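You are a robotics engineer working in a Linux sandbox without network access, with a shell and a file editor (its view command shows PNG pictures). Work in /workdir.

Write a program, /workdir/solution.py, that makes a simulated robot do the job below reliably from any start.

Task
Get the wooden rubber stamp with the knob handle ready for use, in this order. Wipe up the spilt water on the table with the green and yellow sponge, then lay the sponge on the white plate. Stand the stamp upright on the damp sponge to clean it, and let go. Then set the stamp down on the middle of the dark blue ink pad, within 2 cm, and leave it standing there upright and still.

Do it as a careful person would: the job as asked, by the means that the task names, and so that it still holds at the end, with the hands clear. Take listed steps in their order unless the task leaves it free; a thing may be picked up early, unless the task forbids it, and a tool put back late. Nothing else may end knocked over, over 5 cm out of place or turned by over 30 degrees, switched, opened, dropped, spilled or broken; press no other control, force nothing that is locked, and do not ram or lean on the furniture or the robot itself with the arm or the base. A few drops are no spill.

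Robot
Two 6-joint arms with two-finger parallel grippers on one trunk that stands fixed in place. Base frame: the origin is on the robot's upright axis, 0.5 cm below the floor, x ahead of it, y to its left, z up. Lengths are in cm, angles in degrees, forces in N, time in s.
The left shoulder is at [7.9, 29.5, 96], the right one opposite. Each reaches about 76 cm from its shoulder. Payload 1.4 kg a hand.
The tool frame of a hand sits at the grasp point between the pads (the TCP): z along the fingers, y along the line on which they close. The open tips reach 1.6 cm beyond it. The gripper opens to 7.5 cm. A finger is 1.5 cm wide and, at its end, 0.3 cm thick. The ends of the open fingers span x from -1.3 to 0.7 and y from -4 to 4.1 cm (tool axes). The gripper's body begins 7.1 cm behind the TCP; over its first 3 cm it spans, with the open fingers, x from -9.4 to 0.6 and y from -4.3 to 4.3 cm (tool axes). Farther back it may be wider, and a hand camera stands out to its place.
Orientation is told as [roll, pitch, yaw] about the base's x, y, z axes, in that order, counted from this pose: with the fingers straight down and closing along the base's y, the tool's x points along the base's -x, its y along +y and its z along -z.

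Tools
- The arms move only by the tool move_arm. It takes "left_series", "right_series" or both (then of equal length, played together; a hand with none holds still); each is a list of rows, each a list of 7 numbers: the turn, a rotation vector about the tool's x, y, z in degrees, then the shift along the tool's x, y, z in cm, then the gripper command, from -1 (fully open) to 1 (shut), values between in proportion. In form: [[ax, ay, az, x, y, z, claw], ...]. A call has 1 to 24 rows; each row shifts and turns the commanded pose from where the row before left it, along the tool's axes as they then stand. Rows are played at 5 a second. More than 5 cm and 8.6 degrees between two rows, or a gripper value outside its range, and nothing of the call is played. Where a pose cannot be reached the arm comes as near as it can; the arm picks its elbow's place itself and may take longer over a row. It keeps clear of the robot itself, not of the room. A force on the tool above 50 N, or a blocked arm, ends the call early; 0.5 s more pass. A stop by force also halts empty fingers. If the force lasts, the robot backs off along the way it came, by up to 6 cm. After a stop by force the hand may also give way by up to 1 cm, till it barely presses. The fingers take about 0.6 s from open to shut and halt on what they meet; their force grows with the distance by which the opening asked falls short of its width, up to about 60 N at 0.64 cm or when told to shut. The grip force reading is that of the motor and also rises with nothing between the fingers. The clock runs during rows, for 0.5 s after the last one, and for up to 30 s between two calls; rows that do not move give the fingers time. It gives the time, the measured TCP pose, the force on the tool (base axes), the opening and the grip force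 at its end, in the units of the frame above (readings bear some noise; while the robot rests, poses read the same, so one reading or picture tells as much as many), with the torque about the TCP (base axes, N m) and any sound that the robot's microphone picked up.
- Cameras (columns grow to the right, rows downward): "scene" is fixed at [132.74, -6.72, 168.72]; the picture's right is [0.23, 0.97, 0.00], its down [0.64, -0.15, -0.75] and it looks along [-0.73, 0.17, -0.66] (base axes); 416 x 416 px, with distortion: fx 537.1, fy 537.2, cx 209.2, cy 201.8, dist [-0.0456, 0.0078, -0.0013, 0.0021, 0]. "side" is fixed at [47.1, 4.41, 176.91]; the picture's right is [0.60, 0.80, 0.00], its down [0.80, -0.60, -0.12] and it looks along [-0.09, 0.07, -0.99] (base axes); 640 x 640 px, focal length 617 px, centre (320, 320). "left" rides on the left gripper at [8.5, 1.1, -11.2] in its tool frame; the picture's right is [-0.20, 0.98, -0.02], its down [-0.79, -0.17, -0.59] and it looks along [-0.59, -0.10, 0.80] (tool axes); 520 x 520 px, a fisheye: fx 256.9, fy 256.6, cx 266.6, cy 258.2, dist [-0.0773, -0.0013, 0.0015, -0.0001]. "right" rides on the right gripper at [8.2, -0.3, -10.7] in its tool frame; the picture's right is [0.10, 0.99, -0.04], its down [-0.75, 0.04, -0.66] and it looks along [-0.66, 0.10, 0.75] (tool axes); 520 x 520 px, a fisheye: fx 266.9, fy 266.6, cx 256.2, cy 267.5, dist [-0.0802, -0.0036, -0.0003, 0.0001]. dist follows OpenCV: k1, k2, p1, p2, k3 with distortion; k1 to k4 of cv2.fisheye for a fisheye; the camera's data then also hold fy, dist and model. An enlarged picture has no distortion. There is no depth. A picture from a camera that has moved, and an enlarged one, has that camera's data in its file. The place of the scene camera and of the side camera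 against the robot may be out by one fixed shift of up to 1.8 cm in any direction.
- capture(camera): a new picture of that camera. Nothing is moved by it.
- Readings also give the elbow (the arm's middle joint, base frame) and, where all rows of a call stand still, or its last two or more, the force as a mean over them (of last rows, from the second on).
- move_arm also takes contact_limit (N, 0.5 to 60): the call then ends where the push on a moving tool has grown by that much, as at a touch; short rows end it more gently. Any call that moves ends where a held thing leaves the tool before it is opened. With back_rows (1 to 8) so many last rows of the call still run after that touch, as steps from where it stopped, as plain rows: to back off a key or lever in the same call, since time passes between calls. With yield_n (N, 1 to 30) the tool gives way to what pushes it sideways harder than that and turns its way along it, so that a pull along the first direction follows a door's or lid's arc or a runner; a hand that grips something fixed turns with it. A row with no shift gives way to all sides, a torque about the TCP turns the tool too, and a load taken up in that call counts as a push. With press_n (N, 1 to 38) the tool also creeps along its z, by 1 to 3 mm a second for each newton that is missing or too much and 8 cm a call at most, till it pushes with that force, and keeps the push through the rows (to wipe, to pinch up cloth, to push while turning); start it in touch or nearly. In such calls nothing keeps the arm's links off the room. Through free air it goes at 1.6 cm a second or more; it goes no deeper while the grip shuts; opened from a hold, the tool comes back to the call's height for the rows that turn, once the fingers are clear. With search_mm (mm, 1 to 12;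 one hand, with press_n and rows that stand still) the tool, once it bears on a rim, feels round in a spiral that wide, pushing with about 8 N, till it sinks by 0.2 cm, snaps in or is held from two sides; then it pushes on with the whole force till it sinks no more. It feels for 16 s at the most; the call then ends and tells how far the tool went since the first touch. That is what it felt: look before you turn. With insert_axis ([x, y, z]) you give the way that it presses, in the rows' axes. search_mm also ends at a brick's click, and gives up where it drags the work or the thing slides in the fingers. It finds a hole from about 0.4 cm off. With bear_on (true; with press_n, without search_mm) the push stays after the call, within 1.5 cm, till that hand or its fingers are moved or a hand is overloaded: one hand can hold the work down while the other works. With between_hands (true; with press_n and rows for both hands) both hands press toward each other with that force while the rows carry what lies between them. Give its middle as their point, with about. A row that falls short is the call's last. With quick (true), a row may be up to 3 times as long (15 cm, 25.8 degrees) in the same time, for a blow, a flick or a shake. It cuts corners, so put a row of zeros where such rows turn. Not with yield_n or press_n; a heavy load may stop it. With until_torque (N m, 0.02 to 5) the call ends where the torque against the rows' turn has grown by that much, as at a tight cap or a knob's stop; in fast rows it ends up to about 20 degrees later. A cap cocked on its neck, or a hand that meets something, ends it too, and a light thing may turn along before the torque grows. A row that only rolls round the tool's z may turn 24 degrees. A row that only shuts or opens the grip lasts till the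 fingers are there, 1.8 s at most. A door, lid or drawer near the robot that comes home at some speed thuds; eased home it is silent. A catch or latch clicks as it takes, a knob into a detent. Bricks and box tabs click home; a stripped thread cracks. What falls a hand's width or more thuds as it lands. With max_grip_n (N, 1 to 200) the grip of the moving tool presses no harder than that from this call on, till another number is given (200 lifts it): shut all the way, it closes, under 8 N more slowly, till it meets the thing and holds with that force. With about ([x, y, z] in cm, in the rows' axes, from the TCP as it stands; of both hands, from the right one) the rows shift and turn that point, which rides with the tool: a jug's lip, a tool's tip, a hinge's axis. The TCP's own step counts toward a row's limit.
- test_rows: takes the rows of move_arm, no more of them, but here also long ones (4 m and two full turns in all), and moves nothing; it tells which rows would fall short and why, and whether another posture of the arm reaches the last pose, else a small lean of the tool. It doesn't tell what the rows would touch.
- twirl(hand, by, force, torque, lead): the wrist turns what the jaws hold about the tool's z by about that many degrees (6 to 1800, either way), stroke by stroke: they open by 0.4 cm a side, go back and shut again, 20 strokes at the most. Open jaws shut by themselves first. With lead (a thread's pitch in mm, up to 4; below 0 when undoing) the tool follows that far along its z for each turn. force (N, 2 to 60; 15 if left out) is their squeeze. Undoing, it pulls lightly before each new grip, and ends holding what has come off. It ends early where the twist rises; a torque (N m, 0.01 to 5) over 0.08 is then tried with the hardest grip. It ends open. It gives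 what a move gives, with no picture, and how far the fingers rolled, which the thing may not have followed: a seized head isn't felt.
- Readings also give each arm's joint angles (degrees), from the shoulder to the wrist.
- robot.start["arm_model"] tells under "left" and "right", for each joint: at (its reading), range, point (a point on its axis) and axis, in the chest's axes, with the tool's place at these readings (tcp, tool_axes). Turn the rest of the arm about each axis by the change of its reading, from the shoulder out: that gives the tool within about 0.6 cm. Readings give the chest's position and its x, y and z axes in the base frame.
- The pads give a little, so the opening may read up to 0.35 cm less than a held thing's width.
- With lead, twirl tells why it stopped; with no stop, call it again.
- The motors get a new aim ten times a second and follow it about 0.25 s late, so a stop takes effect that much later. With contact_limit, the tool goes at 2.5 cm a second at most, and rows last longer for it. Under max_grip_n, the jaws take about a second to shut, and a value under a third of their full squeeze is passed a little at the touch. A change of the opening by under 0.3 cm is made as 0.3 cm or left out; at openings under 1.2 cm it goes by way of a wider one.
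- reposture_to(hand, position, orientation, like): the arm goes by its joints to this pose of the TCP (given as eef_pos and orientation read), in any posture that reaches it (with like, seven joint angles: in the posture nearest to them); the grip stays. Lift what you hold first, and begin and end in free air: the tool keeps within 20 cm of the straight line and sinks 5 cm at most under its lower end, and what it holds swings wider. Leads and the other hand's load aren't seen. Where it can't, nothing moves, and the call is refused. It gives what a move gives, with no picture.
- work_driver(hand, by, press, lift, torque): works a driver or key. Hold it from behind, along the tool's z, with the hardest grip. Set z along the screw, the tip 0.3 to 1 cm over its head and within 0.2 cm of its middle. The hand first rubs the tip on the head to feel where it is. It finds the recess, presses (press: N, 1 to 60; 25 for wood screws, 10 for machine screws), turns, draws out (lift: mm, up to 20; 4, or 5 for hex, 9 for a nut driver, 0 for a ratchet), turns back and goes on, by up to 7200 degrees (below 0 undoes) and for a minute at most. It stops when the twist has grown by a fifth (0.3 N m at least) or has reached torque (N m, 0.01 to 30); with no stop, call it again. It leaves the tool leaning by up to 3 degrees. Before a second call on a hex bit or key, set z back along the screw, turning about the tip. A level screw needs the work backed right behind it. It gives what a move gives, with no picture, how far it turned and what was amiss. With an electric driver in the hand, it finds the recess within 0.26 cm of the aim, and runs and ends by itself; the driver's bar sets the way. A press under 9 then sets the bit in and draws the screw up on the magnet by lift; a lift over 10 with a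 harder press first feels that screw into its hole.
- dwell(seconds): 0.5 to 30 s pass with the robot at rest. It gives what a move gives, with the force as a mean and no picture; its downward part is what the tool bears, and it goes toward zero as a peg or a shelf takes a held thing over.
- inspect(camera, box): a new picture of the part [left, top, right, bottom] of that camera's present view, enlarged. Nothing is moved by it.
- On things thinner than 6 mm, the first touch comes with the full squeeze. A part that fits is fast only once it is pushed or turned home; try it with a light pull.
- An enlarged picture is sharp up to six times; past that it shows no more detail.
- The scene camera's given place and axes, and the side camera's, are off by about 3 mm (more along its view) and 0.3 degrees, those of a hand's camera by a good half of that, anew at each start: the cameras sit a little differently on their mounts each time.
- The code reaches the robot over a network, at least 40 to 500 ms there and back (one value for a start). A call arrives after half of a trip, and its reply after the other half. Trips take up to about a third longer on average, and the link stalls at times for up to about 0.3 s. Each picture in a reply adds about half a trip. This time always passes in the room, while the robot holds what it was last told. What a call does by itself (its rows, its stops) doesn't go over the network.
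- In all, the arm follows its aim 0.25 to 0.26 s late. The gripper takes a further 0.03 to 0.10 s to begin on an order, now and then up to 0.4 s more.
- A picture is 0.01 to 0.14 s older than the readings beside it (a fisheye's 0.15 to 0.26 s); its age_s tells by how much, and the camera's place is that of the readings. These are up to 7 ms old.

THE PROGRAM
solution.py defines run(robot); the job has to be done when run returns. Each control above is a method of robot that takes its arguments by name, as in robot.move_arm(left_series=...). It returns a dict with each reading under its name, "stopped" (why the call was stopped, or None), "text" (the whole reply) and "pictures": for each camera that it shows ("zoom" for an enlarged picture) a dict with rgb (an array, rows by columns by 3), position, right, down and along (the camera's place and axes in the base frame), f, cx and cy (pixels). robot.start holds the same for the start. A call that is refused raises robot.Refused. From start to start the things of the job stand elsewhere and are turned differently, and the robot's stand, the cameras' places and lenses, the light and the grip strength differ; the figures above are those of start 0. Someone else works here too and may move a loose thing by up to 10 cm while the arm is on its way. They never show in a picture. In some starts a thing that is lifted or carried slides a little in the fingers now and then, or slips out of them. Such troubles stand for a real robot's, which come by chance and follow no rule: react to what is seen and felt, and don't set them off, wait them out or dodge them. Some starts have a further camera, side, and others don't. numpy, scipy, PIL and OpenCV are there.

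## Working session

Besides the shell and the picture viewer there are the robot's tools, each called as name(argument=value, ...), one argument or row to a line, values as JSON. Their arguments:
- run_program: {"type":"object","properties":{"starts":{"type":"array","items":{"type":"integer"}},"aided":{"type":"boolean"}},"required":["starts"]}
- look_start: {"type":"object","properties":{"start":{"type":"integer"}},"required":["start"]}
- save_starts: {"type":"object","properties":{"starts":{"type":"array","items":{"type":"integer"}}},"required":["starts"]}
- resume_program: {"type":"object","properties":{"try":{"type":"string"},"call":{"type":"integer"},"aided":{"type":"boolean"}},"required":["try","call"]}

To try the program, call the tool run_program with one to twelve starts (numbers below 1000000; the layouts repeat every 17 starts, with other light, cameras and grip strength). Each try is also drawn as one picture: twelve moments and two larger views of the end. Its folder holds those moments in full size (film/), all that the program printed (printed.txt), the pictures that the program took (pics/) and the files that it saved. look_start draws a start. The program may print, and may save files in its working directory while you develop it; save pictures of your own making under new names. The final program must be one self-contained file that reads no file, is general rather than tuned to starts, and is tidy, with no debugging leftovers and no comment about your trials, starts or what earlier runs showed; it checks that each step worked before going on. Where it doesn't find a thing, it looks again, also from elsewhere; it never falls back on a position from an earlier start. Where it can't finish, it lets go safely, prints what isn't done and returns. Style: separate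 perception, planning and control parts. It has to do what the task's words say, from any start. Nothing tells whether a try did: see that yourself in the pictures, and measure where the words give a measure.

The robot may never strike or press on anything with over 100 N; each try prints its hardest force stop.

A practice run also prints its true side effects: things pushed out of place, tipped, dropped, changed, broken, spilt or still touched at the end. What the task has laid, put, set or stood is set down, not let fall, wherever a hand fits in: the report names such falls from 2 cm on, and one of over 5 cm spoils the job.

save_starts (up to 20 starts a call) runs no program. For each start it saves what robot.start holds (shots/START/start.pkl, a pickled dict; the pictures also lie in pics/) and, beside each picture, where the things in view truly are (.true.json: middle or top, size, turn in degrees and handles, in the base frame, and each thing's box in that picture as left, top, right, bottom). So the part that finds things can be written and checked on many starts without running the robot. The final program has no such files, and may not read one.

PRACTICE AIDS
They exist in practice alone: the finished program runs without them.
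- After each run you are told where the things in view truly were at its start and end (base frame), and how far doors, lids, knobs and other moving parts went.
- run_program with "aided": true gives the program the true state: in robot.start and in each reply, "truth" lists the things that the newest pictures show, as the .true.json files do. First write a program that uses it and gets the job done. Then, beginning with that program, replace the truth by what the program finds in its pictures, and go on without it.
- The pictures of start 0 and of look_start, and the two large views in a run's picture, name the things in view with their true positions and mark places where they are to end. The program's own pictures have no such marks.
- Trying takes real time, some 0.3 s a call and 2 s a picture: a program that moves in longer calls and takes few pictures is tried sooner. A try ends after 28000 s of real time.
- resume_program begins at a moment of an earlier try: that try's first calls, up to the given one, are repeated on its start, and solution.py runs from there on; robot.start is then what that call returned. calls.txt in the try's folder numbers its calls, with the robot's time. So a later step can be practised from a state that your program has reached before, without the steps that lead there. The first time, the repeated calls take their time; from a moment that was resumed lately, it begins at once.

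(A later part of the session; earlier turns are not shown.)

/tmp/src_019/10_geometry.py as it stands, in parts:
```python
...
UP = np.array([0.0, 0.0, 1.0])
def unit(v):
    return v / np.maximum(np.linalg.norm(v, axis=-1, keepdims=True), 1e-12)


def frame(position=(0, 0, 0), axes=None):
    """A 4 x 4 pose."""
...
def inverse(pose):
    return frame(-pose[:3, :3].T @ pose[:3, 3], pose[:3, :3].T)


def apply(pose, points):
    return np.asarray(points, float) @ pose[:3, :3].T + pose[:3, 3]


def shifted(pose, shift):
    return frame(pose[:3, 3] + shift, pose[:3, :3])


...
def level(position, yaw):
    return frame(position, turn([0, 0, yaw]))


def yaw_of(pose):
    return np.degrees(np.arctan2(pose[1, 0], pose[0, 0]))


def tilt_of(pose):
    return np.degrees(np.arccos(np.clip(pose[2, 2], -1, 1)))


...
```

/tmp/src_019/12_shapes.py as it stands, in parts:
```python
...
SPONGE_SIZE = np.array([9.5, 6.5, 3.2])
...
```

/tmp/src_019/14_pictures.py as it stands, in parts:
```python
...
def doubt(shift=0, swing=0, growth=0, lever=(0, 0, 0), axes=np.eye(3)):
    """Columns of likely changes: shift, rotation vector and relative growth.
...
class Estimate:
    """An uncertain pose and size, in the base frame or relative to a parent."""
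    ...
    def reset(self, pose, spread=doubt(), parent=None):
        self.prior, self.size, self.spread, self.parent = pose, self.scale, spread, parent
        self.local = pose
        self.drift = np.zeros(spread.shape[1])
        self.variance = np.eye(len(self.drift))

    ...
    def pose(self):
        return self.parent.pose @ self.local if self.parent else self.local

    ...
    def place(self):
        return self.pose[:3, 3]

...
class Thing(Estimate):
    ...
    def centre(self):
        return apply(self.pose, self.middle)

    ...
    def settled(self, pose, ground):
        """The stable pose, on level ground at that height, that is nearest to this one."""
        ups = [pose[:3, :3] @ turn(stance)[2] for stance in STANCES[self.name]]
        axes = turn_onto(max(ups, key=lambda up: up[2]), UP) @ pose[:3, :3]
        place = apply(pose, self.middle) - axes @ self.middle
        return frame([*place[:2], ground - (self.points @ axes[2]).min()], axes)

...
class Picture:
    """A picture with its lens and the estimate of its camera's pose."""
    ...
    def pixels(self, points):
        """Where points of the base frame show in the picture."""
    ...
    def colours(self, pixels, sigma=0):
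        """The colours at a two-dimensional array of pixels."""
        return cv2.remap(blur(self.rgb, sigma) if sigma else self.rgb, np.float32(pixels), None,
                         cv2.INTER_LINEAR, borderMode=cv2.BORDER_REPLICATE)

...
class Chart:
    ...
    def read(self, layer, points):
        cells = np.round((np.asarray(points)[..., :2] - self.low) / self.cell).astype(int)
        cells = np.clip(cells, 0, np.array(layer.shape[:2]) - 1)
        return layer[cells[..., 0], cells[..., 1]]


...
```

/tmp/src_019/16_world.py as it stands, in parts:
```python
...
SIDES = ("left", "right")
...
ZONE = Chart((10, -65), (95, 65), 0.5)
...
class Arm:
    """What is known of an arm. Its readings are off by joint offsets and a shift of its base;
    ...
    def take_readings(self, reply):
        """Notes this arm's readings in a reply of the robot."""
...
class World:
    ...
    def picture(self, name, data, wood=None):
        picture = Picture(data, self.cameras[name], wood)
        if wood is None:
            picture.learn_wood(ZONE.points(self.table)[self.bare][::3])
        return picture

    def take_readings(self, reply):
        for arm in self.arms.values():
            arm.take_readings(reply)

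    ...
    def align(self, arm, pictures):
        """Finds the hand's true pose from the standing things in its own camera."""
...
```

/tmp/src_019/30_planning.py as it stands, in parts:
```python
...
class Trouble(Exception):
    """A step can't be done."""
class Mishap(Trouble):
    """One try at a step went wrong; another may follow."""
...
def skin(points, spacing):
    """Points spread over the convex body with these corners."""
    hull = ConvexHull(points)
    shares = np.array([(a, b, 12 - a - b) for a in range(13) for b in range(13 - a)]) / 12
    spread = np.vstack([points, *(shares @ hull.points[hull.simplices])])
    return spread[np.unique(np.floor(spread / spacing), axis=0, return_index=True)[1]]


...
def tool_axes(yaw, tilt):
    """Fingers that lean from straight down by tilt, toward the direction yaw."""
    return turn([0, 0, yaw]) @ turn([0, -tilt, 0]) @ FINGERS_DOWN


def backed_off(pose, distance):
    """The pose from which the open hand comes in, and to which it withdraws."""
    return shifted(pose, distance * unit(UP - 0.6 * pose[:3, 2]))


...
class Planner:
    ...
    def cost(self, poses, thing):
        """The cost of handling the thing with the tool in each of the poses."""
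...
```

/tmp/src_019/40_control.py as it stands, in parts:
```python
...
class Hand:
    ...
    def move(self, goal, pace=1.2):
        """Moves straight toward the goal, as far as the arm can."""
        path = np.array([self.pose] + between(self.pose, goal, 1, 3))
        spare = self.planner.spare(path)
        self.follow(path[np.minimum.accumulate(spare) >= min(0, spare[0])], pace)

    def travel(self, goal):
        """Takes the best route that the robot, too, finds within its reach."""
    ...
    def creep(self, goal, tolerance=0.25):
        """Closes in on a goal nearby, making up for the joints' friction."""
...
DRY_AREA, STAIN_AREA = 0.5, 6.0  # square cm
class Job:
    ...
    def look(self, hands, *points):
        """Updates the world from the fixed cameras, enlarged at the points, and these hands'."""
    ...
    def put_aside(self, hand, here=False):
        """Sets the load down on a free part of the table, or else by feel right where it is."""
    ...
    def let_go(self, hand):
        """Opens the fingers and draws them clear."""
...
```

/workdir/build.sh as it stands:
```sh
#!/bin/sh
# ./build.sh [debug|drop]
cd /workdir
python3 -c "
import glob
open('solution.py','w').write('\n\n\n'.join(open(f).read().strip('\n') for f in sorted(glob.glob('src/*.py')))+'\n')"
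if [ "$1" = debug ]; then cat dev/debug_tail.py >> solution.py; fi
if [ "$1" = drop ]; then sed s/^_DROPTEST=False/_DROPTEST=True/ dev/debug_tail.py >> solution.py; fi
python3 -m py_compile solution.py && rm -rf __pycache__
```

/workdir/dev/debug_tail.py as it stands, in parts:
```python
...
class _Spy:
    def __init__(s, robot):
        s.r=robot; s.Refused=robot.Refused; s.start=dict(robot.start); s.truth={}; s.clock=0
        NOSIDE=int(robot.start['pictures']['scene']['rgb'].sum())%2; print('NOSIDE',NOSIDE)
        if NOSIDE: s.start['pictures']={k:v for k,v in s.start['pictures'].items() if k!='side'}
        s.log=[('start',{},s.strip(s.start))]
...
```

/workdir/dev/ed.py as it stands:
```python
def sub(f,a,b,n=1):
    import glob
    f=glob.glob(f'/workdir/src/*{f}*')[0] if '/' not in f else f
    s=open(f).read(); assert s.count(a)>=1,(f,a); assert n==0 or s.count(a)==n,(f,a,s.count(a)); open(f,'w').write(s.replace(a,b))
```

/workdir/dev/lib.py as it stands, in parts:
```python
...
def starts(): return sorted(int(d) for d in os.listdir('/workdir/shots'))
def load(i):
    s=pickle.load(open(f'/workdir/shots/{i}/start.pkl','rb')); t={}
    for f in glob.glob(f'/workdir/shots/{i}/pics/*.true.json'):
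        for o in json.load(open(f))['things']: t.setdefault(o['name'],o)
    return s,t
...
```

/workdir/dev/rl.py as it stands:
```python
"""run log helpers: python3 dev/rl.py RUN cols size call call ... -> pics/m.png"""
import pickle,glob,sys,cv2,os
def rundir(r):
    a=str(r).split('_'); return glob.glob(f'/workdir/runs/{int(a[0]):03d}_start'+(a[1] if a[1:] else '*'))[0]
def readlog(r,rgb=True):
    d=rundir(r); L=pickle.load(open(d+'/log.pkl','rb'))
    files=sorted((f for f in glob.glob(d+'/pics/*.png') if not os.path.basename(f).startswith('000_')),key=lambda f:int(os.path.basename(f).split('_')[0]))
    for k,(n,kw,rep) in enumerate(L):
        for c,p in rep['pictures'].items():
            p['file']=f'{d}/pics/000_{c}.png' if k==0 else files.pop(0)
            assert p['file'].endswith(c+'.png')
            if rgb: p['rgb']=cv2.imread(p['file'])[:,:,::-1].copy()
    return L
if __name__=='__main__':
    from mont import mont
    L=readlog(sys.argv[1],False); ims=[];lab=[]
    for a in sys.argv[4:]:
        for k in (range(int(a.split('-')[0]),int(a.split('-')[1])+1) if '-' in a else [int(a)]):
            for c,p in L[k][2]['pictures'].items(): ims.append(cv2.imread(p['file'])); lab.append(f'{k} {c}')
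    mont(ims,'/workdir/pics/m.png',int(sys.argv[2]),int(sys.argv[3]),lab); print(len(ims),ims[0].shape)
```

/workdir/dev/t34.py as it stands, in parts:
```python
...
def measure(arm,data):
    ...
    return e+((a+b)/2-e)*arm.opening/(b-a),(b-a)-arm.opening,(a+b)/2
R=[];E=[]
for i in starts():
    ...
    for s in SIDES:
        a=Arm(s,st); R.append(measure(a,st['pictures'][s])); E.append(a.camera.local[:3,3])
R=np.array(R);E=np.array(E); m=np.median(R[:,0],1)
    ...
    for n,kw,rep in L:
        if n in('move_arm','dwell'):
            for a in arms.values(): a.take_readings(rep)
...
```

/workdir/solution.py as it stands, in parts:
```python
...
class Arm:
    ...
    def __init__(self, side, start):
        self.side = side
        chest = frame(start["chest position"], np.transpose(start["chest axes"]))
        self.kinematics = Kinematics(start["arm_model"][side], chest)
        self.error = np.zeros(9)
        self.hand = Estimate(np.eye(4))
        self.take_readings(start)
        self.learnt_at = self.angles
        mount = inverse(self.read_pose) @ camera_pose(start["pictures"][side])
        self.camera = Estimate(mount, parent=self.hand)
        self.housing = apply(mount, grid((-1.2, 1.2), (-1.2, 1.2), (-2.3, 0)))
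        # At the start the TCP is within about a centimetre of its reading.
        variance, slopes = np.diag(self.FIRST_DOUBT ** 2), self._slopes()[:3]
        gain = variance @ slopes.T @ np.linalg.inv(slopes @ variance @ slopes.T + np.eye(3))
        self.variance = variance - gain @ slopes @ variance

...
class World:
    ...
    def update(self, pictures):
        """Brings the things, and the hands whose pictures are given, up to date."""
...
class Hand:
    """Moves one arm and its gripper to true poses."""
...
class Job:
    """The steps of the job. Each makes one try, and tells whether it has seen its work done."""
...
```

```bash
cd /workdir/dev && cat > /tmp/e.py <<'EOF'
import sys; sys.path.insert(0,'/workdir/dev')
from ed import sub
sub('shapes','"sponge": [(0, 0, 0), (180, 0, 0)],','"sponge": [(0, 0, 0), (180, 0, 0), (90, 0, 0), (-90, 0, 0)],')
sub('pictures','''        return self.name == "stamp" and tilt_of(self.pose) > 35
''','''        return self.name == "stamp" and tilt_of(self.pose) > 35

    @property
    def on_edge(self):
        return self.name == "sponge" and self.parent is None and abs(tilt_of(self.pose) - 90) < 30
''')
sub('world','''        self.camera = Estimate(mount, parent=self.hand)
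''','''        self.camera = Estimate(mount, parent=self.hand)
        self.camera_ys = [mount[1, 3]]  # every measure of its place along the closing line
''')
sub('world','''    def _slopes(self):
''','''    def centre_camera(self, picture):
        """Corrects the camera's sideways place by where it shows the open fingers' inner edges."""
        if self.opening < 7:
            return
        offsets, mount = np.linspace(-0.8, 0.8, 81), self.camera.local
        rim = np.linspace((-1.2, self.opening / 2, 1.1), (-3.6, self.opening / 2, -2), 12)
        across = rim[:, None] + np.outer(offsets, (0, 1, 0))
        points = apply(self.hand.pose, np.vstack([across, across * [1, -1, 1]]))
        light = picture.colours(picture.pixels(points), 1).mean(-1).reshape(2, len(rim), -1)
        fall = light[..., :-4] - light[..., 4:]
        one, other = offsets[2:-2][fall.argmax(-1)]
        clear = (fall.max(-1).min(0) > 10) & (abs(one + other - 0.1) < 0.4)
        self.camera_ys.extend(mount[1, 3] - (one - other)[clear] / 2)
        shift = np.median(self.camera_ys) - mount[1, 3]
        self.camera.reset(shifted(mount, (0, shift, 0)), parent=self.hand)

    def _slopes(self):
''')
sub('world','''        for arm in arms:
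            self.align(arm, [p for p in pictures if p.camera is arm.camera])
''','''        for arm in arms:
            own = [p for p in pictures if p.camera is arm.camera]
            arm.centre_camera(own[0])
            self.align(arm, own)
''')
sub('world','''            thing.reset(level([*thing.place[:2], 0], yaw_of(thing.pose)),
                        doubt((2, 2, 0), (0, 0, 10), growth), table)
''','''            thing.reset(thing.settled(thing.pose, 0), doubt((2, 2, 0), (0, 0, 10), growth), table)
''')
sub('planning','''    def viewpoint(self, points, load):
''','''    def push(self, sponge):
        """The cost of the best push that tips the sponge off its edge, and its two end poses."""
        options, yaw = [], yaw_of(sponge.pose)
        foot = np.array([*sponge.centre[:2], sponge.lowest])
        for side, heading, tilt in product((-1, 1), (0, 180), (0, 15, 30, 45)):
            way = 5 * side * unit(sponge.pose[:3, 2] * [1, 1, 0])
            landing = apply(level(foot + way, yaw), skin(sponge.points, 2))
            room = min(self.room(landing, sponge).min(),
                       ZONE.read(self.world.clutter, landing).min())
            start = frame(foot + SPONGE_SIZE[1] * UP, tool_axes(yaw + heading, tilt))
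            poses = [start, shifted(start, way + 0.5 * UP)]
            options.append((self.cost(poses, sponge).max() + 3 * max(2 - room, 0) + side, poses))
        return min(options, key=lambda option: option[0])

    def viewpoint(self, points, load):
''')
sub('control','''DRY_AREA, STAIN_AREA = 0.5, 6.0  # square cm
''','''DRY_AREA, STAIN_AREA = 0.5, 6.0  # square cm
SIDE_GAP = 0.45  # how far off their middle the sponge still fits between the open fingers
''')
sub('control','''                raise Trouble(f"I can't find the {' or the '.join(missing)}")
        self.clear()
''','''                raise Trouble(f"I can't find the {' or the '.join(missing)}")
        self.clear()
        if any(thing.on_edge for thing in things):
            raise Mishap("the sponge stands on its edge")
''')
sub('control','''        for distance, tolerance in ((2.8, 0.25), (1.2, 0.35), (0, 0.22)):
            hand.creep(backed_off(thing.pose @ grip, distance), tolerance)
''','''        for distance, tolerance in ((2.8, 0.25), (1.4, 0.35)):
            hand.creep(backed_off(thing.pose @ grip, distance), tolerance)
        if thing is self.sponge:
            self.look([hand], thing.centre)
            if not thing.sure or abs(apply(inverse(hand.pose), thing.top)[1]) > SIDE_GAP:
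                raise Mishap("the sponge isn't between the fingers")
        hand.creep(thing.pose @ grip, 0.22)
''')
sub('control','''    def recover(self):
''','''    def lay_flat(self):
        """Tips the sponge off its edge with a finger."""
        self.clear()
        before = self.sponge.centre
        plans = [(*hand.planner.push(self.sponge), hand) for hand in self.hands if not hand.load]
        cost, (start, end), hand = min(plans, key=lambda plan: plan[0])
        if not np.isfinite(cost):
            raise Mishap("no hand can lay the sponge flat")
        hand.travel(backed_off(start, 4))
        self.look([hand], before)
        if not self.sponge.sure or np.linalg.norm(self.sponge.centre - before) > 1:
            raise Mishap("the sponge isn't where it was")
        hand.creep(start, 0.5)
        hand.move(end, 0.5)
        self.let_go(hand)
        self.sponge.sure = False

    def recover(self):
''')
sub('control','''            if hand.load and not hand.load.sure:
                self.put_aside(hand)
''','''            if hand.load and not hand.load.sure:
                self.put_aside(hand)
        if self.sponge.on_edge and self.sponge.sure:
            self.lay_flat()
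''')
EOF
python /tmp/e.py && cat > t36.py <<'EOF'
from lib import *
exec(open('t34.py').read().split('R=[];E=[]')[0])
D=[];N=[]
for i in starts():
    st,_=load(i)
    for s in SIDES:
        a=Arm(s,st); m=np.median(measure(a,st['pictures'][s])[0]); y=a.camera.local[1,3]
        a.centre_camera(Picture(st['pictures'][s],a.camera)); D.append(a.camera.local[1,3]-y+m); N.append(len(a.camera_ys)-1)
        if N[-1]<7 or abs(D[-1])>.05: print(i,s,N[-1],m,a.camera.local[1,3]-y)
print(np.std(D),np.bincount(N))
for d in sorted(glob.glob('/workdir/runs/01[78]_*')):
    L=readlog(d.split('/')[-1].replace('start',''),False); st=L[0][2]; arms={s:Arm(s,st) for s in SIDES}; res={s:[] for s in SIDES}
    for n,kw,rep in L:
        if n in('move_arm','dwell'):
            for a in arms.values(): a.take_readings(rep)
        if n=='capture' and kw['camera'] in SIDES:
            s=kw['camera']; a=arms[s]; D=dict(rep['pictures'][s]); D['rgb']=cv2.imread(D['file'])[...,::-1]; a.centre_camera(Picture(D,a.camera)); res[s].append(100*(a.camera.local[1,3]-a.camera_ys[0]))
    print(d[-3:],*[f'{s[0]} {r[0]:.0f} [{min(r):.0f},{max(r):.0f}]' for s,r in res.items()],end=' | ')
EOF
python t36.py; cd /workdir; sed -i "s/NOSIDE=int(robot.start\['pictures'\]\['scene'\]\['rgb'\].sum())%2; print/\n        if robot.start['clock']>1: s.start['pictures']={c:robot.capture(camera=c)['pictures'][c] for c in ('scene','right','left','side')}; robot.start.update(pictures=s.start['pictures'])\n        NOSIDE=int(robot.start['pictures']['scene']['rgb'].sum())%2; print/" dev/debug_tail.py; sed -n 8,17p dev/debug_tail.py; ./build.sh debug; awk 'length>100' src/*.py
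```

```text
3 right 6 -0.1600000000000002 0.16999999999999998
8 left 6 -0.107225757710531 0.14
9 right 6 -0.1617221065520456 0.14
15 left 5 0.0430124599430485 -0.030000000000000027
18 right 1 -0.16757322386527024 0.07499999999999996
25 left 3 -0.13929075836311497 0.385
26 right 6 -0.35441148600861816 0.33000000000000007
33 left 3 -0.06091243335305363 0.10499999999999998
36 right 11 -0.05706682273445307 0.004999999999999893
38 left 6 -0.12420849708660639 0.12000000000000005
42 left 5 0.04690867251152514 -0.04500000000000004
43 right 3 -0.11196158403397108 0.10999999999999999
45 left 6 0.014983521922282805 0.0
47 right 7 -0.19416321142691906 0.14000000000000012
500002 left 6 -0.19288209908355808 0.10000000000000009
900006 right 3 -0.1523588628176289 0.23499999999999988
900007 left 9 0.06870856033589612 0.0
0.03367030691622615 [ 0  1  0  4  0  2  7  7  6  8  8 21 56]
206 l 9 [9,9] r 31 [31,31] | 208 l 8 [8,8] r 6 [6,7] | 211 l 11 [11,11] r 15 [15,15] | 214 l 5 [5,5] r 8 [8,8] | 217 l 7 [7,7] r -1 [-1,0] | 219 l -6 [-6,-5] r 2 [2,2] | 221 l -2 [-2,-2] r 9 [9,10] | 227 l -2 [-2,-2] r 23 [23,23] | 230 l 11 [11,11] r 13 [13,13] | 237 l 12 [12,13] r 13 [13,13] | 245 l 0 [0,0] r 25 [25,26] | 253 l 27 [27,27] r 8 [8,9] | 227 l -2 [-3,-2] r 23 [23,23] | 307 l 17 [17,17] r 7 [7,7] | 309 l 12 [3,12] r 14 [14,15] | 310 l 9 [9,9] r -8 [-8,-8] | 311 l -3 [-3,-2] r 32 [32,32] | 312 l 14 [14,15] r 8 [8,8] | 313 l 17 [17,17] r 17 [16,17] | 314 l 18 [18,19] r 16 [16,16] | 317 l 14 [14,14] r 0 [0,0] | 318 l 0 [0,0] r 34 [34,34] | 320 l 2 [2,4] r 6 [6,6] | 321 l 6 [6,6] r 4 [4,4] | class _Spy:
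    def __init__(s, robot):
        s.r=robot; s.Refused=robot.Refused; s.start=dict(robot.start); s.truth={}; s.clock=0
        
        if robot.start['clock']>1: s.start['pictures']={c:robot.capture(camera=c)['pictures'][c] for c in ('scene','right','left','side')}; robot.start.update(pictures=s.start['pictures'])
        NOSIDE=int(robot.start['pictures']['scene']['rgb'].sum())%2; print('NOSIDE',NOSIDE)
        if NOSIDE: s.start['pictures']={k:v for k,v in s.start['pictures'].items() if k!='side'}
        s.log=[('start',{},s.strip(s.start))]
    def drop(s,kw):
        f=sys._getframe(2); hd=f.f_locals['self']; st=[]
```

```bash
cd /workdir && python - <<'EOF'
import pickle,sys,json,numpy as np
sys.path.insert(0,'dev')
from ed import sub
a=pickle.load(open('shots/0/start.pkl','rb'))['arm_model']
s=open('dev/debug_tail.py').read()
if '_MODEL' not in s:
    sub('/workdir/dev/debug_tail.py',"class _Spy:","_MODEL="+json.dumps(a,default=lambda x:np.asarray(x).tolist())+"\nclass _Spy:")
    sub('/workdir/dev/debug_tail.py',"s.clock=0\n","s.clock=0; s.start.setdefault('arm_model',_MODEL)\n")
EOF
./build.sh debug; grep -c centre_camera solution.py; grep -c lay_flat solution.py
```

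```text
2
2
```

resume_program(
  try="019_start421",
  call=51,
)

```text
start 421: the program crashed; ended at 45 s after 0 calls; force stops 0; side effects: sponge tipped; sponge was laid on the spill, not wiped over it; picture: runs/025_start421/film.png
truly, at the start (base frame, cm): sponge middle [38.6, 1.9, 77.9]; side plate middle [65.5, -11.9, 77.2], turned -146.0 degrees; rubber stamp middle [53.6, 21.1, 80.2], turned 44.0 degrees; ink pad middle [57.7, 7.2, 76.9], turned -168.0 degrees
truly, at the end (base frame, cm): sponge middle [39.0, 2.5, 79.5]; side plate middle [65.5, -11.9, 77.2], turned -146.0 degrees; rubber stamp middle [53.6, 21.1, 80.2], turned 44.0 degrees; ink pad middle [57.7, 7.2, 76.9], turned -168.0 degrees
Traceback (most recent call last):
  File "solution.py", line 1993, in <module>
    _MODEL={"left": {"at": [14.47, 10.74, 0.0, 91.85, 76.72, 90.15, 14.36], "range": [[-148.0, 173.0], [-88.0, 118.0], [0.0, 0.0], [2.0, 175.0], [-88.0, 88.0], [2.0, 178.0], [-118.0, 118.0]], "point": [[6.0, 30.0, -4.09], [7.94, 29.5, 0.0], [7.94, 29.5, 0.0], [12.7, 28.27, 25.94], [37.12, 21.97, 26.45], [41.03, 20.96, 19.1], [37.25, 21.95, 15.52]], "axis": [[0.0, 0.0, -1.0], [0.2498, 0.9683, 0.0], [0.0, 0.0, 0.0], [0.2498, 0.9683, 0.0], [0.2498, 0.9683, 0.0], [0.9682, -0.2498, 0.0121], [-0.0124, 0.0005, 0.9999]], "slides": [false, false, false, false, false, false, false], "tcp": [33.01, 21.95, 2.37], "tool_axes": [[-0.9999, 0.0019, -0.0124], [0.0019, 1.0, -0.0004], [0.0124, -0.0005, -0.9999]]}, "right": {"at": [41.79, 12.71, 0.0, 81.5, 84.67, 90.33, 41.61], "range": [[-148.0, 173.0], [-88.0, 118.0], [0.0, 0.0], [2.0, 175.0], [-88.0, 88.0], [2.0, 178.0], [-118.0, 118.0]], "point": [[6.0, -30.0, -4.09], [7.49, -28.67, 0.0], [7.49, -28.67, 0.0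], [11.82, -24.79, 25.75], [30.37, -8.22, 29.94], [33.42, -5.49, 22.61], [30.54, -8.09, 19.01]], "axis": [[0.0, 0.0, 1.0], [-0.6664, 0.7456, 0.0], [0.0, 0.0, 0.0], [-0.6664, 0.7456, 0.0], [-0.6664, 0.7456, 0.0], [-0.7454, -0.6663, -0.0194], [0.0183, 0.0087, -0.9998]], "slides": [false, false, false, false, false, false, false], "tcp": [26.38, -7.99, 5.83], "tool_axes": [[-0.9998, -0.0031, -0.0183], [-0.0032, 1.0, 0.0086], [0.0183, 0.0087, -0.9998]]}}
                                                                                                                                                                                                                                                                                                                                                                                                                                                                                                                                                  ^^^^^
NameError: name 'false' is not defined. Did you mean: 'False'?
```

```bash
cd /workdir && sed -i '/^_MODEL=/s/false/False/g' dev/debug_tail.py && ./build.sh debug && python -c "import runpy;runpy.run_path('solution.py');print('ok')"
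```

```text
ok
```

resume_program(
  try="019_start421",
  call=51,
)

```text
start 421: the program ran to its end; ended at 265 s after 256 calls; force stops 0; side effects: none; picture: runs/026_start421/film.png
truly, at the start (base frame, cm): sponge middle [38.6, 1.9, 77.9]; side plate middle [65.5, -11.9, 77.2], turned -146.0 degrees; rubber stamp middle [53.6, 21.1, 80.2], turned 44.0 degrees; ink pad middle [57.7, 7.2, 76.9], turned -168.0 degrees
truly, at the end (base frame, cm): sponge middle [65.5, -11.7, 78.5]; side plate middle [65.5, -11.9, 77.2], turned -146.0 degrees; rubber stamp middle [57.6, 7.3, 81.6], turned 29.0 degrees; ink pad middle [57.7, 7.2, 76.9], turned -168.0 degrees
truly, parts that move: pedestal pen drawer slides from 0 (shut) to 380 (open) mm: 0 at the start, 0 to 0 on the way, 0 at the end; television remote three button slides from 0 (shut) to 2 (open) mm: -0 at the start, -0 to -0 on the way, -0 at the end; television remote back button slides from 0 (shut) to 2 (open) mm: -0 at the start, -0 to -0 on the way, -0 at the end; air conditioner remote turbo button slides from 0 (shut) to 2 (open) mm: -0 at the start, -0 to -0 on the way, -0 at the end; air conditioner remote eco button slides from 0 (shut) to 2 (open) mm: -0 at the start, -0 to -0 on the way, -0 at the end; air conditioner remote cooler button slides from 0 (shut) to 2 (open) mm: -0 at the start, -0 to -0 on the way, -0 at the end; television remote two button slides from 0 (shut) to 2 (open) mm: -0 at the start, -0 to -0 on the way, -0 at the end; television remote one button slides from 0 (shut) to 2 (open) mm: -0 at the start, -0 to -0 on the way, -0 at the end
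NOSIDE 0 | Trying again: the sponge stands on its edge | Done
```

View /workdir/runs/026_start421/film.png

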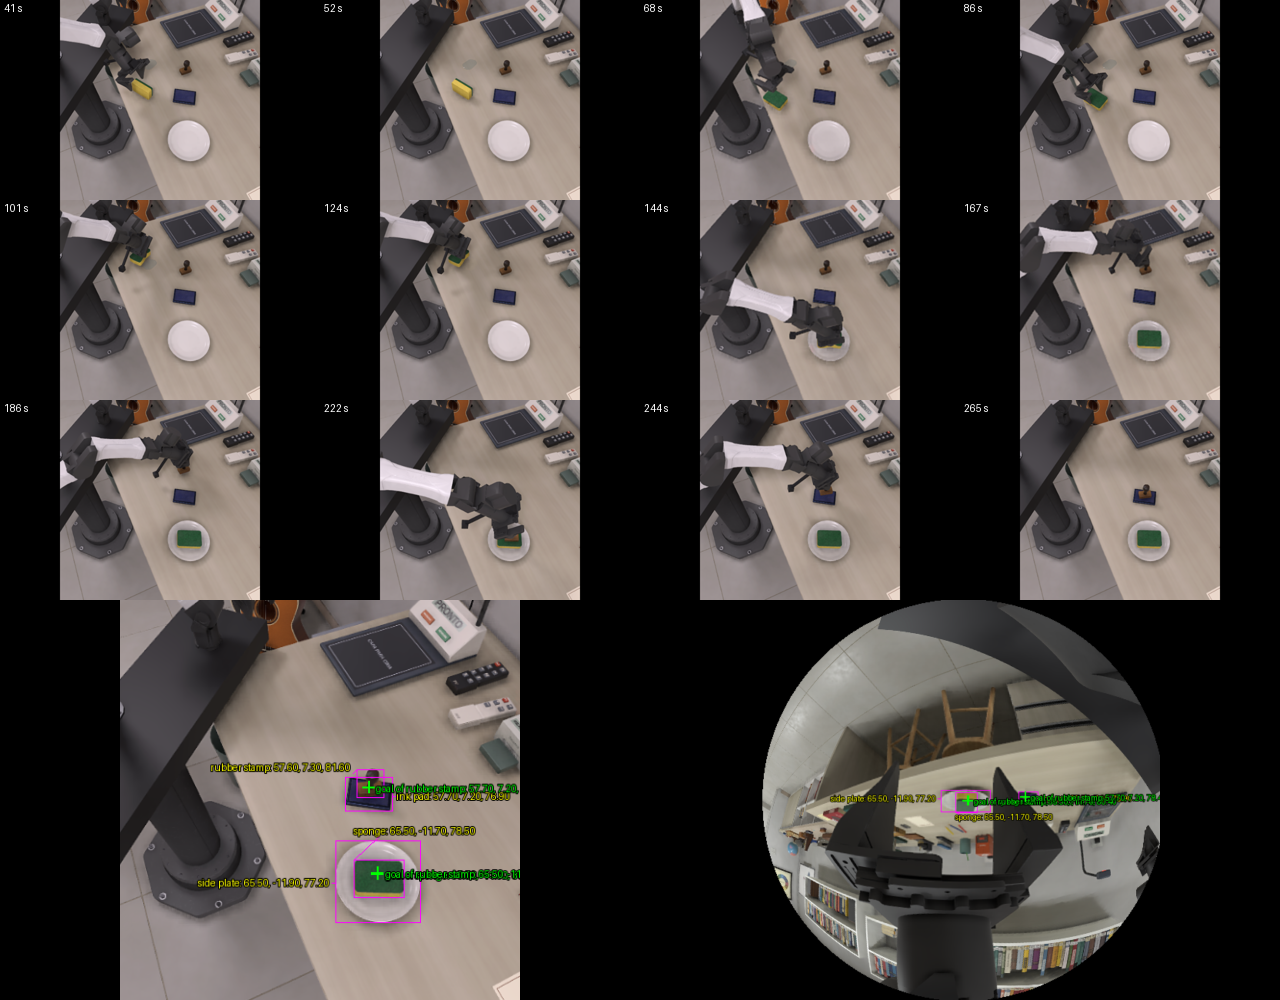

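```bash
cd /workdir && head -48 runs/026_start421/debug.txt | cut -c1-190; python dev/scan.py 026
```

```text
NOSIDE 0
   look 16: pla 0.97 [ 66.2 -10.5  76.3] z0.0 tilt 0/ | pad 0.94 [58.3  8.7 76.1] z0.0 tilt 0/ | spo 0.70 [39.6  4.  78.6] z0.0 tilt 90/ | sta 0.95 [54.2 22.7 79.3] z0.0 tilt 0/ cpu 0.6
Trying again: the sponge stands on its edge
   look 21: pla 0.97 | pad 0.92 | spo 0.70 | sta 0.96 cpu 0.6
23 t57 l recover>lay_flat>travel><genexpr> n16 p[39.06  3.06 86.72] e[-0.22 -0.    0.25] T15 F[-4.3, 4.8, 0.0] o7.51 g0.1 
   look 28: pla 0.96 | pad 0.94 | spo 0.72 | sta 0.96 cpu 1.7
29 t62 l recover>lay_flat>creep><genexpr> n10 p[39.01  2.02 83.61] e[-0.02 -0.17  0.72] T15 F[0.4, 1.1, 2.8] o7.51 g0.1 
30 t63 l recover>lay_flat>creep><genexpr> n3 p[38.78  1.92 82.92] e[ 0.01 -0.3   0.78] T16 F[-0.4, 0.4, 1.5] o7.51 g0.0 
31 t66 l recover>lay_flat>move><genexpr> n12 p[37.18 -2.85 83.61] e[-0.22 -0.04  0.32] T16 F[-7.7, 7.2, 0.1] o7.51 g0.1 
32 t68 l recover>lay_flat>let_go>move><genexpr> n8 p[36.22 -2.37 89.73] e[-0.31  0.29 -0.85] T16 F[0.2, 0.9, -2.3] o7.51 g0.2 
34 t72 l wipe>find>clear>park>travel><genexpr> n16 p[21.07 32.13 99.27] e[-0.13  0.07 -0.43] T23 F[0.7, -2.3, -1.2] o7.51 g0.0 
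   look 40: pla 0.97 | pad 0.94 | spo 0.95 [38.4 -1.1 77. ] z0.0 tilt 0/ | sta 0.95 cpu 1.1
42 t79 r wipe>_spy_take>take>travel><genexpr> n15 p[36.11 -1.92 86.44] e[-0.24 -0.31  0.29] T40 F[-0.9, -4.1, -0.1] o7.51 g0.1 
   look 47: pla 0.90 | pad 0.90 | spo 0.94 | sta 0.95 cpu 0.7
48 t82 r wipe>_spy_take>take>move><genexpr> n6 p[36.53 -1.24 83.16] e[-0.01  0.1   0.64] T40 F[0.3, -0.9, 1.9] o7.51 g0.1 
   look 53: pla 0.88 | pad 0.87 | spo 0.93 | sta 0.97 cpu 0.6
54 t84 r wipe>_spy_take>take>creep><genexpr> n4 p[36.61 -1.3  82.4 ] e[0.07 0.22 0.81] T40 F[-0.7, 0.2, 2.0] o7.51 g0.0 
55 t86 r wipe>_spy_take>take>creep><genexpr> n5 p[36.76 -1.4  81.01] e[-0.02  0.26  0.83] T40 F[-0.4, 0.5, 2.8] o7.51 g0.1 
   look 60: pla 0.84 | pad 0.87 | spo 0.89 | sta 0.97 cpu 0.7
61 t89 r wipe>_spy_take>take>creep><genexpr> n5 p[37.33 -1.93 79.66] e[0.04 0.08 0.87] T39 F[-0.4, 1.5, 0.8] o7.51 g0.1 
62 t90 r wipe>_spy_take>take>creep><genexpr> n2 p[37.26 -1.97 79.3 ] e[-0.02 -0.13  0.67] T39 F[-1.3, -1.7, 0.9] o7.51 g0.2 
63 t91 r wipe>_spy_take>take>creep><genexpr> n2 p[37.41 -1.68 79.34] e[ 0.06 -0.01  0.58] T39 F[-0.6, -1.6, 0.9] o7.51 g0.0 
64 t93 r wipe>_spy_take>take>grip n6 p[37.39 -1.56 79.33] e[0.04 0.11 0.57] T39 F[-1.23, -1.26, 0.86] o5.11 g5.2 
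65 t95 r wipe>_spy_take>take>lift>raise_aim n6 p[37.09 -2.02 82.47] e[-0.26 -0.35 -0.36] T39 F[0.0, 0.8, -2.5] o5.07 g4.2 
   look 70: pla 0.96 | pad 0.84 | spo* 0.81 [38.1 -1.4 79.9] z2.8 tilt 2/ | sta 0.97 cpu 0.6
72 t101 r wipe>travel><genexpr> n21 p[29.58 20.5  82.99] e[-0.08 -0.27  0.49] T42 F[-1.6, -3.7, 0.6] o5.07 g4.6 
   look 77: pla 0.96 | pad 0.93 | spo* 0.80 [30.9 21.1 79.6] z2.5 tilt 2/ | sta 0.96 cpu 0.7
78 t104 r wipe>move><genexpr> n7 p[30.08 21.45 80.06] e[0.18 0.46 1.67] T43 F[0.5, 1.7, 3.4] o5.11 g4.6 
79 t107 r wipe>move><genexpr> n12 p[39.12 20.16 80.02] e[-0.58  0.89  1.73] T43 F[-8.7, -7.9, 3.6] o5.07 g4.9 
80 t110 r wipe>move><genexpr> n12 p[31.64 21.92 80.05] e[1.74 0.93 1.66] T43 F[5.9, 5.7, -1.2] o5.07 g4.9 
81 t113 r wipe>move><genexpr> n11 p[39.35 21.39 80.04] e[-0.56  0.84  1.79] T43 F[-6.1, -5.7, 2.7] o5.07 g5.0 
82 t116 r wipe>move><genexpr> n12 p[31.71 23.13 80.05] e[1.6  0.86 1.69] T43 F[4.5, 3.5, 1.4] o5.07 g4.6 
83 t119 r wipe>move><genexpr> n12 p[39.12 19.05 79.98] e[-0.37  1.06  1.66] T43 F[-8.5, -8.0, 3.2] o5.07 g4.8 
84 t122 r wipe>move><genexpr> n12 p[31.28 20.66 80.02] e[1.59 0.95 1.59] T43 F[4.5, 4.9, 1.6] o5.07 g4.9 
85 t124 r wipe>lift>raise_aim n7 p[29.47 19.35 83.38] e[-0.22 -0.36 -0.93] T43 F[0.0, -0.8, -2.9] o5.07 g4.6 
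   look 90: pla 0.96 | pad 0.93 | spo* 0.85 [30.8 19.9 79.9] z2.8 tilt 1/ | sta 0.95 cpu 0.6
92 t130 r wipe>carry>travel><genexpr> n16 p[47.6   3.88 84.02] e[-0.39  0.04 -0.44] T42 F[-3.8, -2.5, -2.2] o5.07 g5.0 
93 t133 r wipe>carry>travel><genexpr> n16 p[ 65.6  -11.08  84.6 ] e[-0.16  0.28  0.93] T43 F[-14.4, -3.5, 0.7] o5.07 g4.8 
   look 99: pla 0.93 | pad 0.80 | spo* 0.74 [66.3 -9.8 81.5] z4.5 tilt 1/ | sta 0.97 cpu 0.8
   water left 0 shown 1.0 puddle [36.12 20.7  75.38] 33.0
101 t136 r _spy_sd>set_down>carry>travel><genexpr> n3 p[ 65.25 -11.48  83.41] e[-0.22  0.29  0.28] T43 F[2.6, 0.3, 0.0] o5.07 g4.1 
   look 106: pla 0.94 | pad 0.76 | spo* 0.71 [ 65.9 -10.3  80.2] z3.2 tilt 0/ | sta 0.96 cpu 1.3
107 t140 r _spy_sd>set_down>move><genexpr> n4 p[ 65.41 -11.35  83.07] e[-0.1   0.23  1.15] T43 F[-5.6, -1.4, 1.5] o5.07 g5.0 
108 t141 r _spy_sd>set_down>creep><genexpr> n5 p[ 65.38 -11.55  81.32] e[-0.16  0.24  0.85] T42 F[-7.6, -3.0, 1.4] o5.07 g4.8 
109 t142 r _spy_sd>set_down>lower>raise_aim n2 p[ 65.42 -11.5   80.99] e[-0.12  0.29  1.05] T42 F[-0.9, 0.5, 0.4] o5.07 g5.2 
110 t143 r _spy_sd>set_down>lower>raise_aim n2 p[ 65.51 -11.44  81.01] e[-0.03  0.35  1.37] T42 F[-0.5, 0.3, 2.4] o5.07 g4.5 
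111 t144 r _spy_sd>set_down>lower>raise_aim n2 p[ 65.55 -11.46  80.61] e[0.01 0.33 1.31] T42 F[-3.7, -1.1, 2.8] o5.07 g4.9 
112 t145 r _spy_sd>set_down>lower>raise_aim n2 p[ 65.65 -11.42  80.5 ] e[0.11 0.37 1.5 ] T42 F[-0.3, -0.1, 3.0] o5.07 g4.7 
026_start421 0 lookcpu 22 stops 0 spotilt90@16 spoMOVED5.5@40 +r W0/1.00 - +r - +r -
```

```bash
cd /workdir && cat > dev/edge_tail.py <<'EOF'

_creep=Hand.creep; _take2=Job.take; _E={'n':0}
def _edge_creep(self,goal,*a):
    if _E.get('on'): goal=goal@frame((0,_E['y'],0))
    return _creep(self,goal,*a)
def _edge_take(self,thing,*a):
    g=_creep.__globals__
    if thing is self.sponge and not _E['n']:
        k=int(self.robot.r.start['pictures']['scene']['rgb'].sum()); _E.update(n=1,on=True,y=0.58*(-1)**(k//2%2)); g['SIDE_GAP']=9 if k//4%2 else .45
        print('Trying EDGE',_E['y'],g['SIDE_GAP'])
    try: return _take2(self,thing,*a)
    finally: _E['on']=False; g['SIDE_GAP']=.45
Hand.creep=_edge_creep; Job.take=_edge_take
EOF
./build.sh debug && cat dev/edge_tail.py >> solution.py && python -c "import runpy;runpy.run_path('solution.py');print('ok')"
```

```text
ok
```

run_program(
  starts=[421,408,410,415,423,311],
  aided=true,
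)

```text
start 421: the program ran to its end; ended at 196 s after 227 calls; force stops 0; side effects: none; picture: runs/027_start421/film.png
truly, at the start (base frame, cm): sponge middle [38.6, 1.9, 77.9]; side plate middle [65.5, -11.9, 77.2], turned -146.0 degrees; rubber stamp middle [53.6, 21.1, 80.2], turned 44.0 degrees; ink pad middle [57.7, 7.2, 76.9], turned -168.0 degrees
truly, at the end (base frame, cm): sponge middle [65.9, -11.6, 78.5]; side plate middle [65.5, -11.9, 77.2], turned -146.0 degrees; rubber stamp middle [57.8, 7.4, 81.6], turned 29.0 degrees; ink pad middle [57.7, 7.2, 76.9], turned -168.0 degrees
truly, parts that move: television remote back button slides from 0 (shut) to 2 (open) mm: -0 at the start, -0 to -0 on the way, -0 at the end; television remote three button slides from 0 (shut) to 2 (open) mm: -0 at the start, -0 to -0 on the way, -0 at the end; air conditioner remote turbo button slides from 0 (shut) to 2 (open) mm: -0 at the start, -0 to -0 on the way, -0 at the end; loan scanner return button slides from 0 (shut) to 3 (open) mm: -0 at the start, -0 to -0 on the way, -0 at the end; label printer print button slides from 0 (shut) to 3 (open) mm: -0 at the start, -0 to -0 on the way, -0 at the end; pedestal pen drawer slides from 0 (shut) to 380 (open) mm: 0 at the start, 0 to 0 on the way, 0 at the end; air conditioner remote eco button slides from 0 (shut) to 2 (open) mm: -0 at the start, -0 to -0 on the way, -0 at the end; air conditioner remote cooler button slides from 0 (shut) to 2 (open) mm: -0 at the start, -0 to -0 on the way, -0 at the end
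NOSIDE 0 | Trying EDGE 0.58 9 | Done

start 408: the program ran to its end; ended at 211 s after 172 calls; force stops 0; side effects: none; picture: runs/027_start408/film.png
truly, at the start (base frame, cm): sponge middle [41.7, -2.6, 78.1]; side plate middle [66.9, 4.4, 77.4], turned 18.0 degrees; rubber stamp middle [51.0, 8.8, 80.4], turned 69.0 degrees; ink pad middle [57.5, 28.9, 77.2], turned -173.0 degrees; pedestal pen drawer middle [35.2, 35.4, 55.3], slid to 5.59 (shut 0.0, open 38.0); television remote three button middle [60.0, 54.9, 79.0], slid to -0.0 (shut 0.0, open 0.2); loan scanner middle [38.7, 58.9, 93.7], turned -39.0 degrees; television remote back button middle [62.0, 53.9, 79.0], slid to -0.0 (shut 0.0, open 0.2); loan scanner return button middle [48.8, 65.2, 82.2], slid to -0.0 (shut 0.0, open 0.3); television remote one button middle [61.1, 57.2, 79.0], slid to -0.0 (shut 0.0, open 0.2); air conditioner remote turbo button middle [68.1, 48.7, 79.0], slid to -0.0 (shut 0.0, open 0.2)
truly, at the end (base frame, cm): sponge middle [39.0, 0.8, 78.1]; side plate middle [71.4, 8.8, 77.4], turned 18.0 degrees; rubber stamp middle [51.0, 8.8, 80.4], turned 69.0 degrees; ink pad middle [57.5, 28.9, 77.2], turned -173.0 degrees; loan scanner middle [38.7, 58.9, 93.7], turned -39.0 degrees
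truly, parts that move: pedestal pen drawer slides from 0 (shut) to 380 (open) mm: 55.9 at the start, 55.9 to 55.9 on the way, 55.9 at the end; television remote three button slides from 0 (shut) to 2 (open) mm: -0 at the start, -0 to -0 on the way, -0 at the end; television remote back button slides from 0 (shut) to 2 (open) mm: -0 at the start, -0 to -0 on the way, -0 at the end; loan scanner return button slides from 0 (shut) to 3 (open) mm: -0 at the start, -0 to -0 on the way, -0 at the end; television remote one button slides from 0 (shut) to 2 (open) mm: -0 at the start, -0 to -0 on the way, -0 at the end; air conditioner remote turbo button slides from 0 (shut) to 2 (open) mm: -0 at the start, -0 to -0 on the way, -0 at the end; pedestal bindery drawer slides from 0 (shut) to 380 (open) mm: 69.1 at the start, 69.1 to 69.1 on the way, 69.1 at the end; label printer print button slides from 0 (shut) to 3 (open) mm: -0 at the start, -0 to -0 on the way, -0 at the end
NOSIDE 1 | Trying EDGE -0.58 9 | Trying again: the fingers have missed the sponge | Trying again: the sponge doesn't sit well on the plate | Trying again: the sponge can't be brought on as it was held | Trying again: no hand can take the sponge to its place | Trying again: no hand can take the sponge to its place | Trying again: no hand can take the sponge to its place | Trying again: no hand can take the sponge to its place | Trying again: no hand can take the sponge to its place | Trying again: no hand can take the sponge to its place | Trying again: no hand can take the sponge to its place | Trying again: no hand can take the sponge to its place | Stopped: no hand can take the sponge to its place. Not done: lay the sponge on the plate, stand the stamp on t

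start 410: the program ran to its end; ended at 330 s after 259 calls; force stops 0; side effects: none; picture: runs/027_start410/film.png
truly, at the start (base frame, cm): sponge middle [29.1, 3.2, 77.0]; side plate middle [58.6, -18.3, 76.3], turned -65.0 degrees; rubber stamp middle [55.5, 22.4, 79.3], turned 35.0 degrees; ink pad middle [71.1, 12.0, 76.1], turned 53.0 degrees
truly, at the end (base frame, cm): sponge middle [58.7, -18.2, 77.6]; side plate middle [58.6, -18.3, 76.3], turned -65.0 degrees; rubber stamp middle [71.6, 12.0, 80.7], turned -11.0 degrees; ink pad middle [71.1, 12.0, 76.1], turned 53.0 degrees
truly, parts that move: pedestal pen drawer slides from 0 (shut) to 380 (open) mm: 71.5 at the start, 71.5 to 71.5 on the way, 71.5 at the end; television remote three button slides from 0 (shut) to 2 (open) mm: -0 at the start, -0 to -0 on the way, -0 at the end; television remote back button slides from 0 (shut) to 2 (open) mm: -0 at the start, -0 to -0 on the way, -0 at the end; air conditioner remote turbo button slides from 0 (shut) to 2 (open) mm: -0 at the start, -0 to -0 on the way, -0 at the end; television remote one button slides from 0 (shut) to 2 (open) mm: -0 at the start, -0 to -0 on the way, -0 at the end; label printer print button slides from 0 (shut) to 3 (open) mm: -0 at the start, -0 to -0 on the way, -0 at the end; air conditioner remote cooler button slides from 0 (shut) to 2 (open) mm: -0 at the start, -0 to -0 on the way, -0 at the end; air conditioner remote eco button slides from 0 (shut) to 2 (open) mm: -0 at the start, -0 to -0 on the way, -0 at the end
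NOSIDE 1 | Trying EDGE -0.58 9 | Trying again: the fingers have missed the sponge | Done

start 415: the program ran to its end; ended at 215 s after 206 calls; force stops 0; side effects: none; picture: runs/027_start415/film.png
truly, at the start (base frame, cm): sponge middle [31.6, -8.0, 78.5]; side plate middle [46.3, -20.6, 77.9], turned -6.0 degrees; rubber stamp middle [29.8, 9.1, 80.8], turned 27.0 degrees; ink pad middle [52.2, 16.6, 77.6], turned 121.0 degrees
truly, at the end (base frame, cm): sponge middle [46.4, -20.7, 79.1]; side plate middle [46.3, -20.6, 77.9], turned -6.0 degrees; rubber stamp middle [18.7, 19.6, 80.8], turned 101.0 degrees; ink pad middle [52.2, 16.6, 77.6], turned 121.0 degrees; loan scanner middle [45.1, 51.8, 94.1], turned -51.0 degrees; loan scanner return button middle [56.3, 55.7, 82.6], slid to -0.0 (shut 0.0, open 0.3); loan scanner lend button middle [51.3, 61.9, 82.6], slid to -0.0 (shut 0.0, open 0.3)
truly, parts that move: loan scanner return button slides from 0 (shut) to 3 (open) mm: -0 at the start, -0 to -0 on the way, -0 at the end; loan scanner lend button slides from 0 (shut) to 3 (open) mm: -0 at the start, -0 to -0 on the way, -0 at the end; pedestal pen drawer slides from 0 (shut) to 380 (open) mm: 41.9 at the start, 41.9 to 41.9 on the way, 41.9 at the end; pedestal bindery drawer slides from 0 (shut) to 380 (open) mm: 0 at the start, 0 to 0 on the way, 0 at the end
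NOSIDE 1 | Trying EDGE 0.58 9 | Trying again: no hand can take the stamp to its place | Trying again: no hand can take the stamp to its place | Trying again: no hand can take the stamp to its place | Trying again: no hand can take the stamp to its place | Trying again: no hand can take the stamp to its place | Trying again: no hand can take the stamp to its place | Trying again: no hand can take the stamp to its place | Trying again: no hand can take the stamp to its place | Trying again: no hand can take the stamp to its place | Trying again: no hand can take the stamp to its place | Stopped: no hand can take the stamp to its place. Not done: stand the stamp on the sponge, stand the stamp on

start 423: the program ran to its end; ended at 270 s after 274 calls; force stops 0; side effects: none; picture: runs/027_start423/film.png
truly, at the start (base frame, cm): sponge middle [54.9, 8.7, 76.8]; side plate middle [21.9, -6.8, 76.1], turned 20.0 degrees; rubber stamp middle [69.5, -9.0, 79.1], turned -23.0 degrees; ink pad middle [47.0, -17.4, 75.9], turned 115.0 degrees; pencil middle [47.2, -39.7, 75.5], turned -132.0 degrees; pencil middle [43.0, -42.8, 75.5], turned -131.0 degrees; bookplate card middle [25.5, -47.4, 75.2], turned -128.0 degrees
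truly, at the end (base frame, cm): sponge middle [22.2, -6.9, 77.4]; side plate middle [21.9, -6.8, 76.1], turned 20.0 degrees; rubber stamp middle [47.2, -17.2, 80.5], turned -10.0 degrees; ink pad middle [47.0, -17.4, 75.9], turned 115.0 degrees; bookplate card middle [25.5, -47.4, 75.2], turned -128.0 degrees; library book middle [-1.9, -46.1, 76.4], turned -38.0 degrees; staple strip middle [21.7, -57.8, 75.5], turned -128.0 degrees; pencil middle [43.0, -42.8, 75.5], turned -131.0 degrees; staple strip middle [20.4, -59.6, 75.5], turned -128.0 degrees; pencil middle [47.2, -39.7, 75.5], turned -132.0 degrees; pencil middle [43.9, -51.5, 75.5], turned -137.0 degrees; cockled book middle [11.8, -67.9, 76.6], turned -126.0 degrees
truly, parts that move: air conditioner remote turbo button slides from 0 (shut) to 2 (open) mm: -0 at the start, -0 to -0 on the way, -0 at the end; television remote two button slides from 0 (shut) to 2 (open) mm: -0 at the start, -0 to -0 on the way, -0 at the end; air conditioner remote cooler button slides from 0 (shut) to 2 (open) mm: -0 at the start, -0 to -0 on the way, -0 at the end; television remote one button slides from 0 (shut) to 2 (open) mm: -0 at the start, -0 to -0 on the way, -0 at the end; label printer print button slides from 0 (shut) to 3 (open) mm: -0 at the start, -0 to -0 on the way, -0 at the end; air conditioner remote eco button slides from 0 (shut) to 2 (open) mm: -0 at the start, -0 to -0 on the way, -0 at the end; air conditioner remote warmer button slides from 0 (shut) to 2 (open) mm: -0 at the start, -0 to -0 on the way, -0 at the end; air conditioner remote power button slides from 0 (shut) to 2 (open) mm: -0 at the start, -0 to -0 on the way, -0 at the end
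NOSIDE 1 | Trying EDGE -0.58 0.45 | Trying again: the sponge isn't between the fingers | Done

start 311: the program ran to its end; ended at 271 s after 192 calls; force stops 0; side effects: none; picture: runs/027_start311/film.png
truly, at the start (base frame, cm): sponge middle [31.7, 4.3, 77.1]; side plate middle [58.3, -12.7, 76.5], turned 172.0 degrees; rubber stamp middle [56.3, 27.3, 79.4], turned 43.0 degrees; ink pad middle [57.5, 19.1, 76.2], turned 35.0 degrees
truly, at the end (base frame, cm): sponge middle [58.5, -12.8, 77.7]; side plate middle [58.3, -12.7, 76.5], turned 172.0 degrees; rubber stamp middle [57.8, 19.1, 80.8], turned 40.0 degrees; ink pad middle [57.6, 19.1, 76.2], turned 35.0 degrees
truly, parts that move: television remote back button slides from 0 (shut) to 2 (open) mm: -0 at the start, -0 to -0 on the way, -0 at the end; television remote three button slides from 0 (shut) to 2 (open) mm: -0 at the start, -0 to -0 on the way, -0 at the end; television remote two button slides from 0 (shut) to 2 (open) mm: -0 at the start, -0 to -0 on the way, -0 at the end; television remote one button slides from 0 (shut) to 2 (open) mm: -0 at the start, -0 to -0 on the way, -0 at the end; label printer print button slides from 0 (shut) to 3 (open) mm: -0 at the start, -0 to -0 on the way, -0 at the end; television remote mute button slides from 0 (shut) to 2 (open) mm: -0 at the start, -0 to -0 on the way, -0 at the end; air conditioner remote turbo button slides from 0 (shut) to 2 (open) mm: -0 at the start, -0 to -0 on the way, -0 at the end; television remote softer button slides from 0 (shut) to 2 (open) mm: -0 at the start, -0 to -0 on the way, -0 at the end
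NOSIDE 1 | Trying EDGE 0.58 0.45 | Trying again: the sponge isn't between the fingers | Done
```

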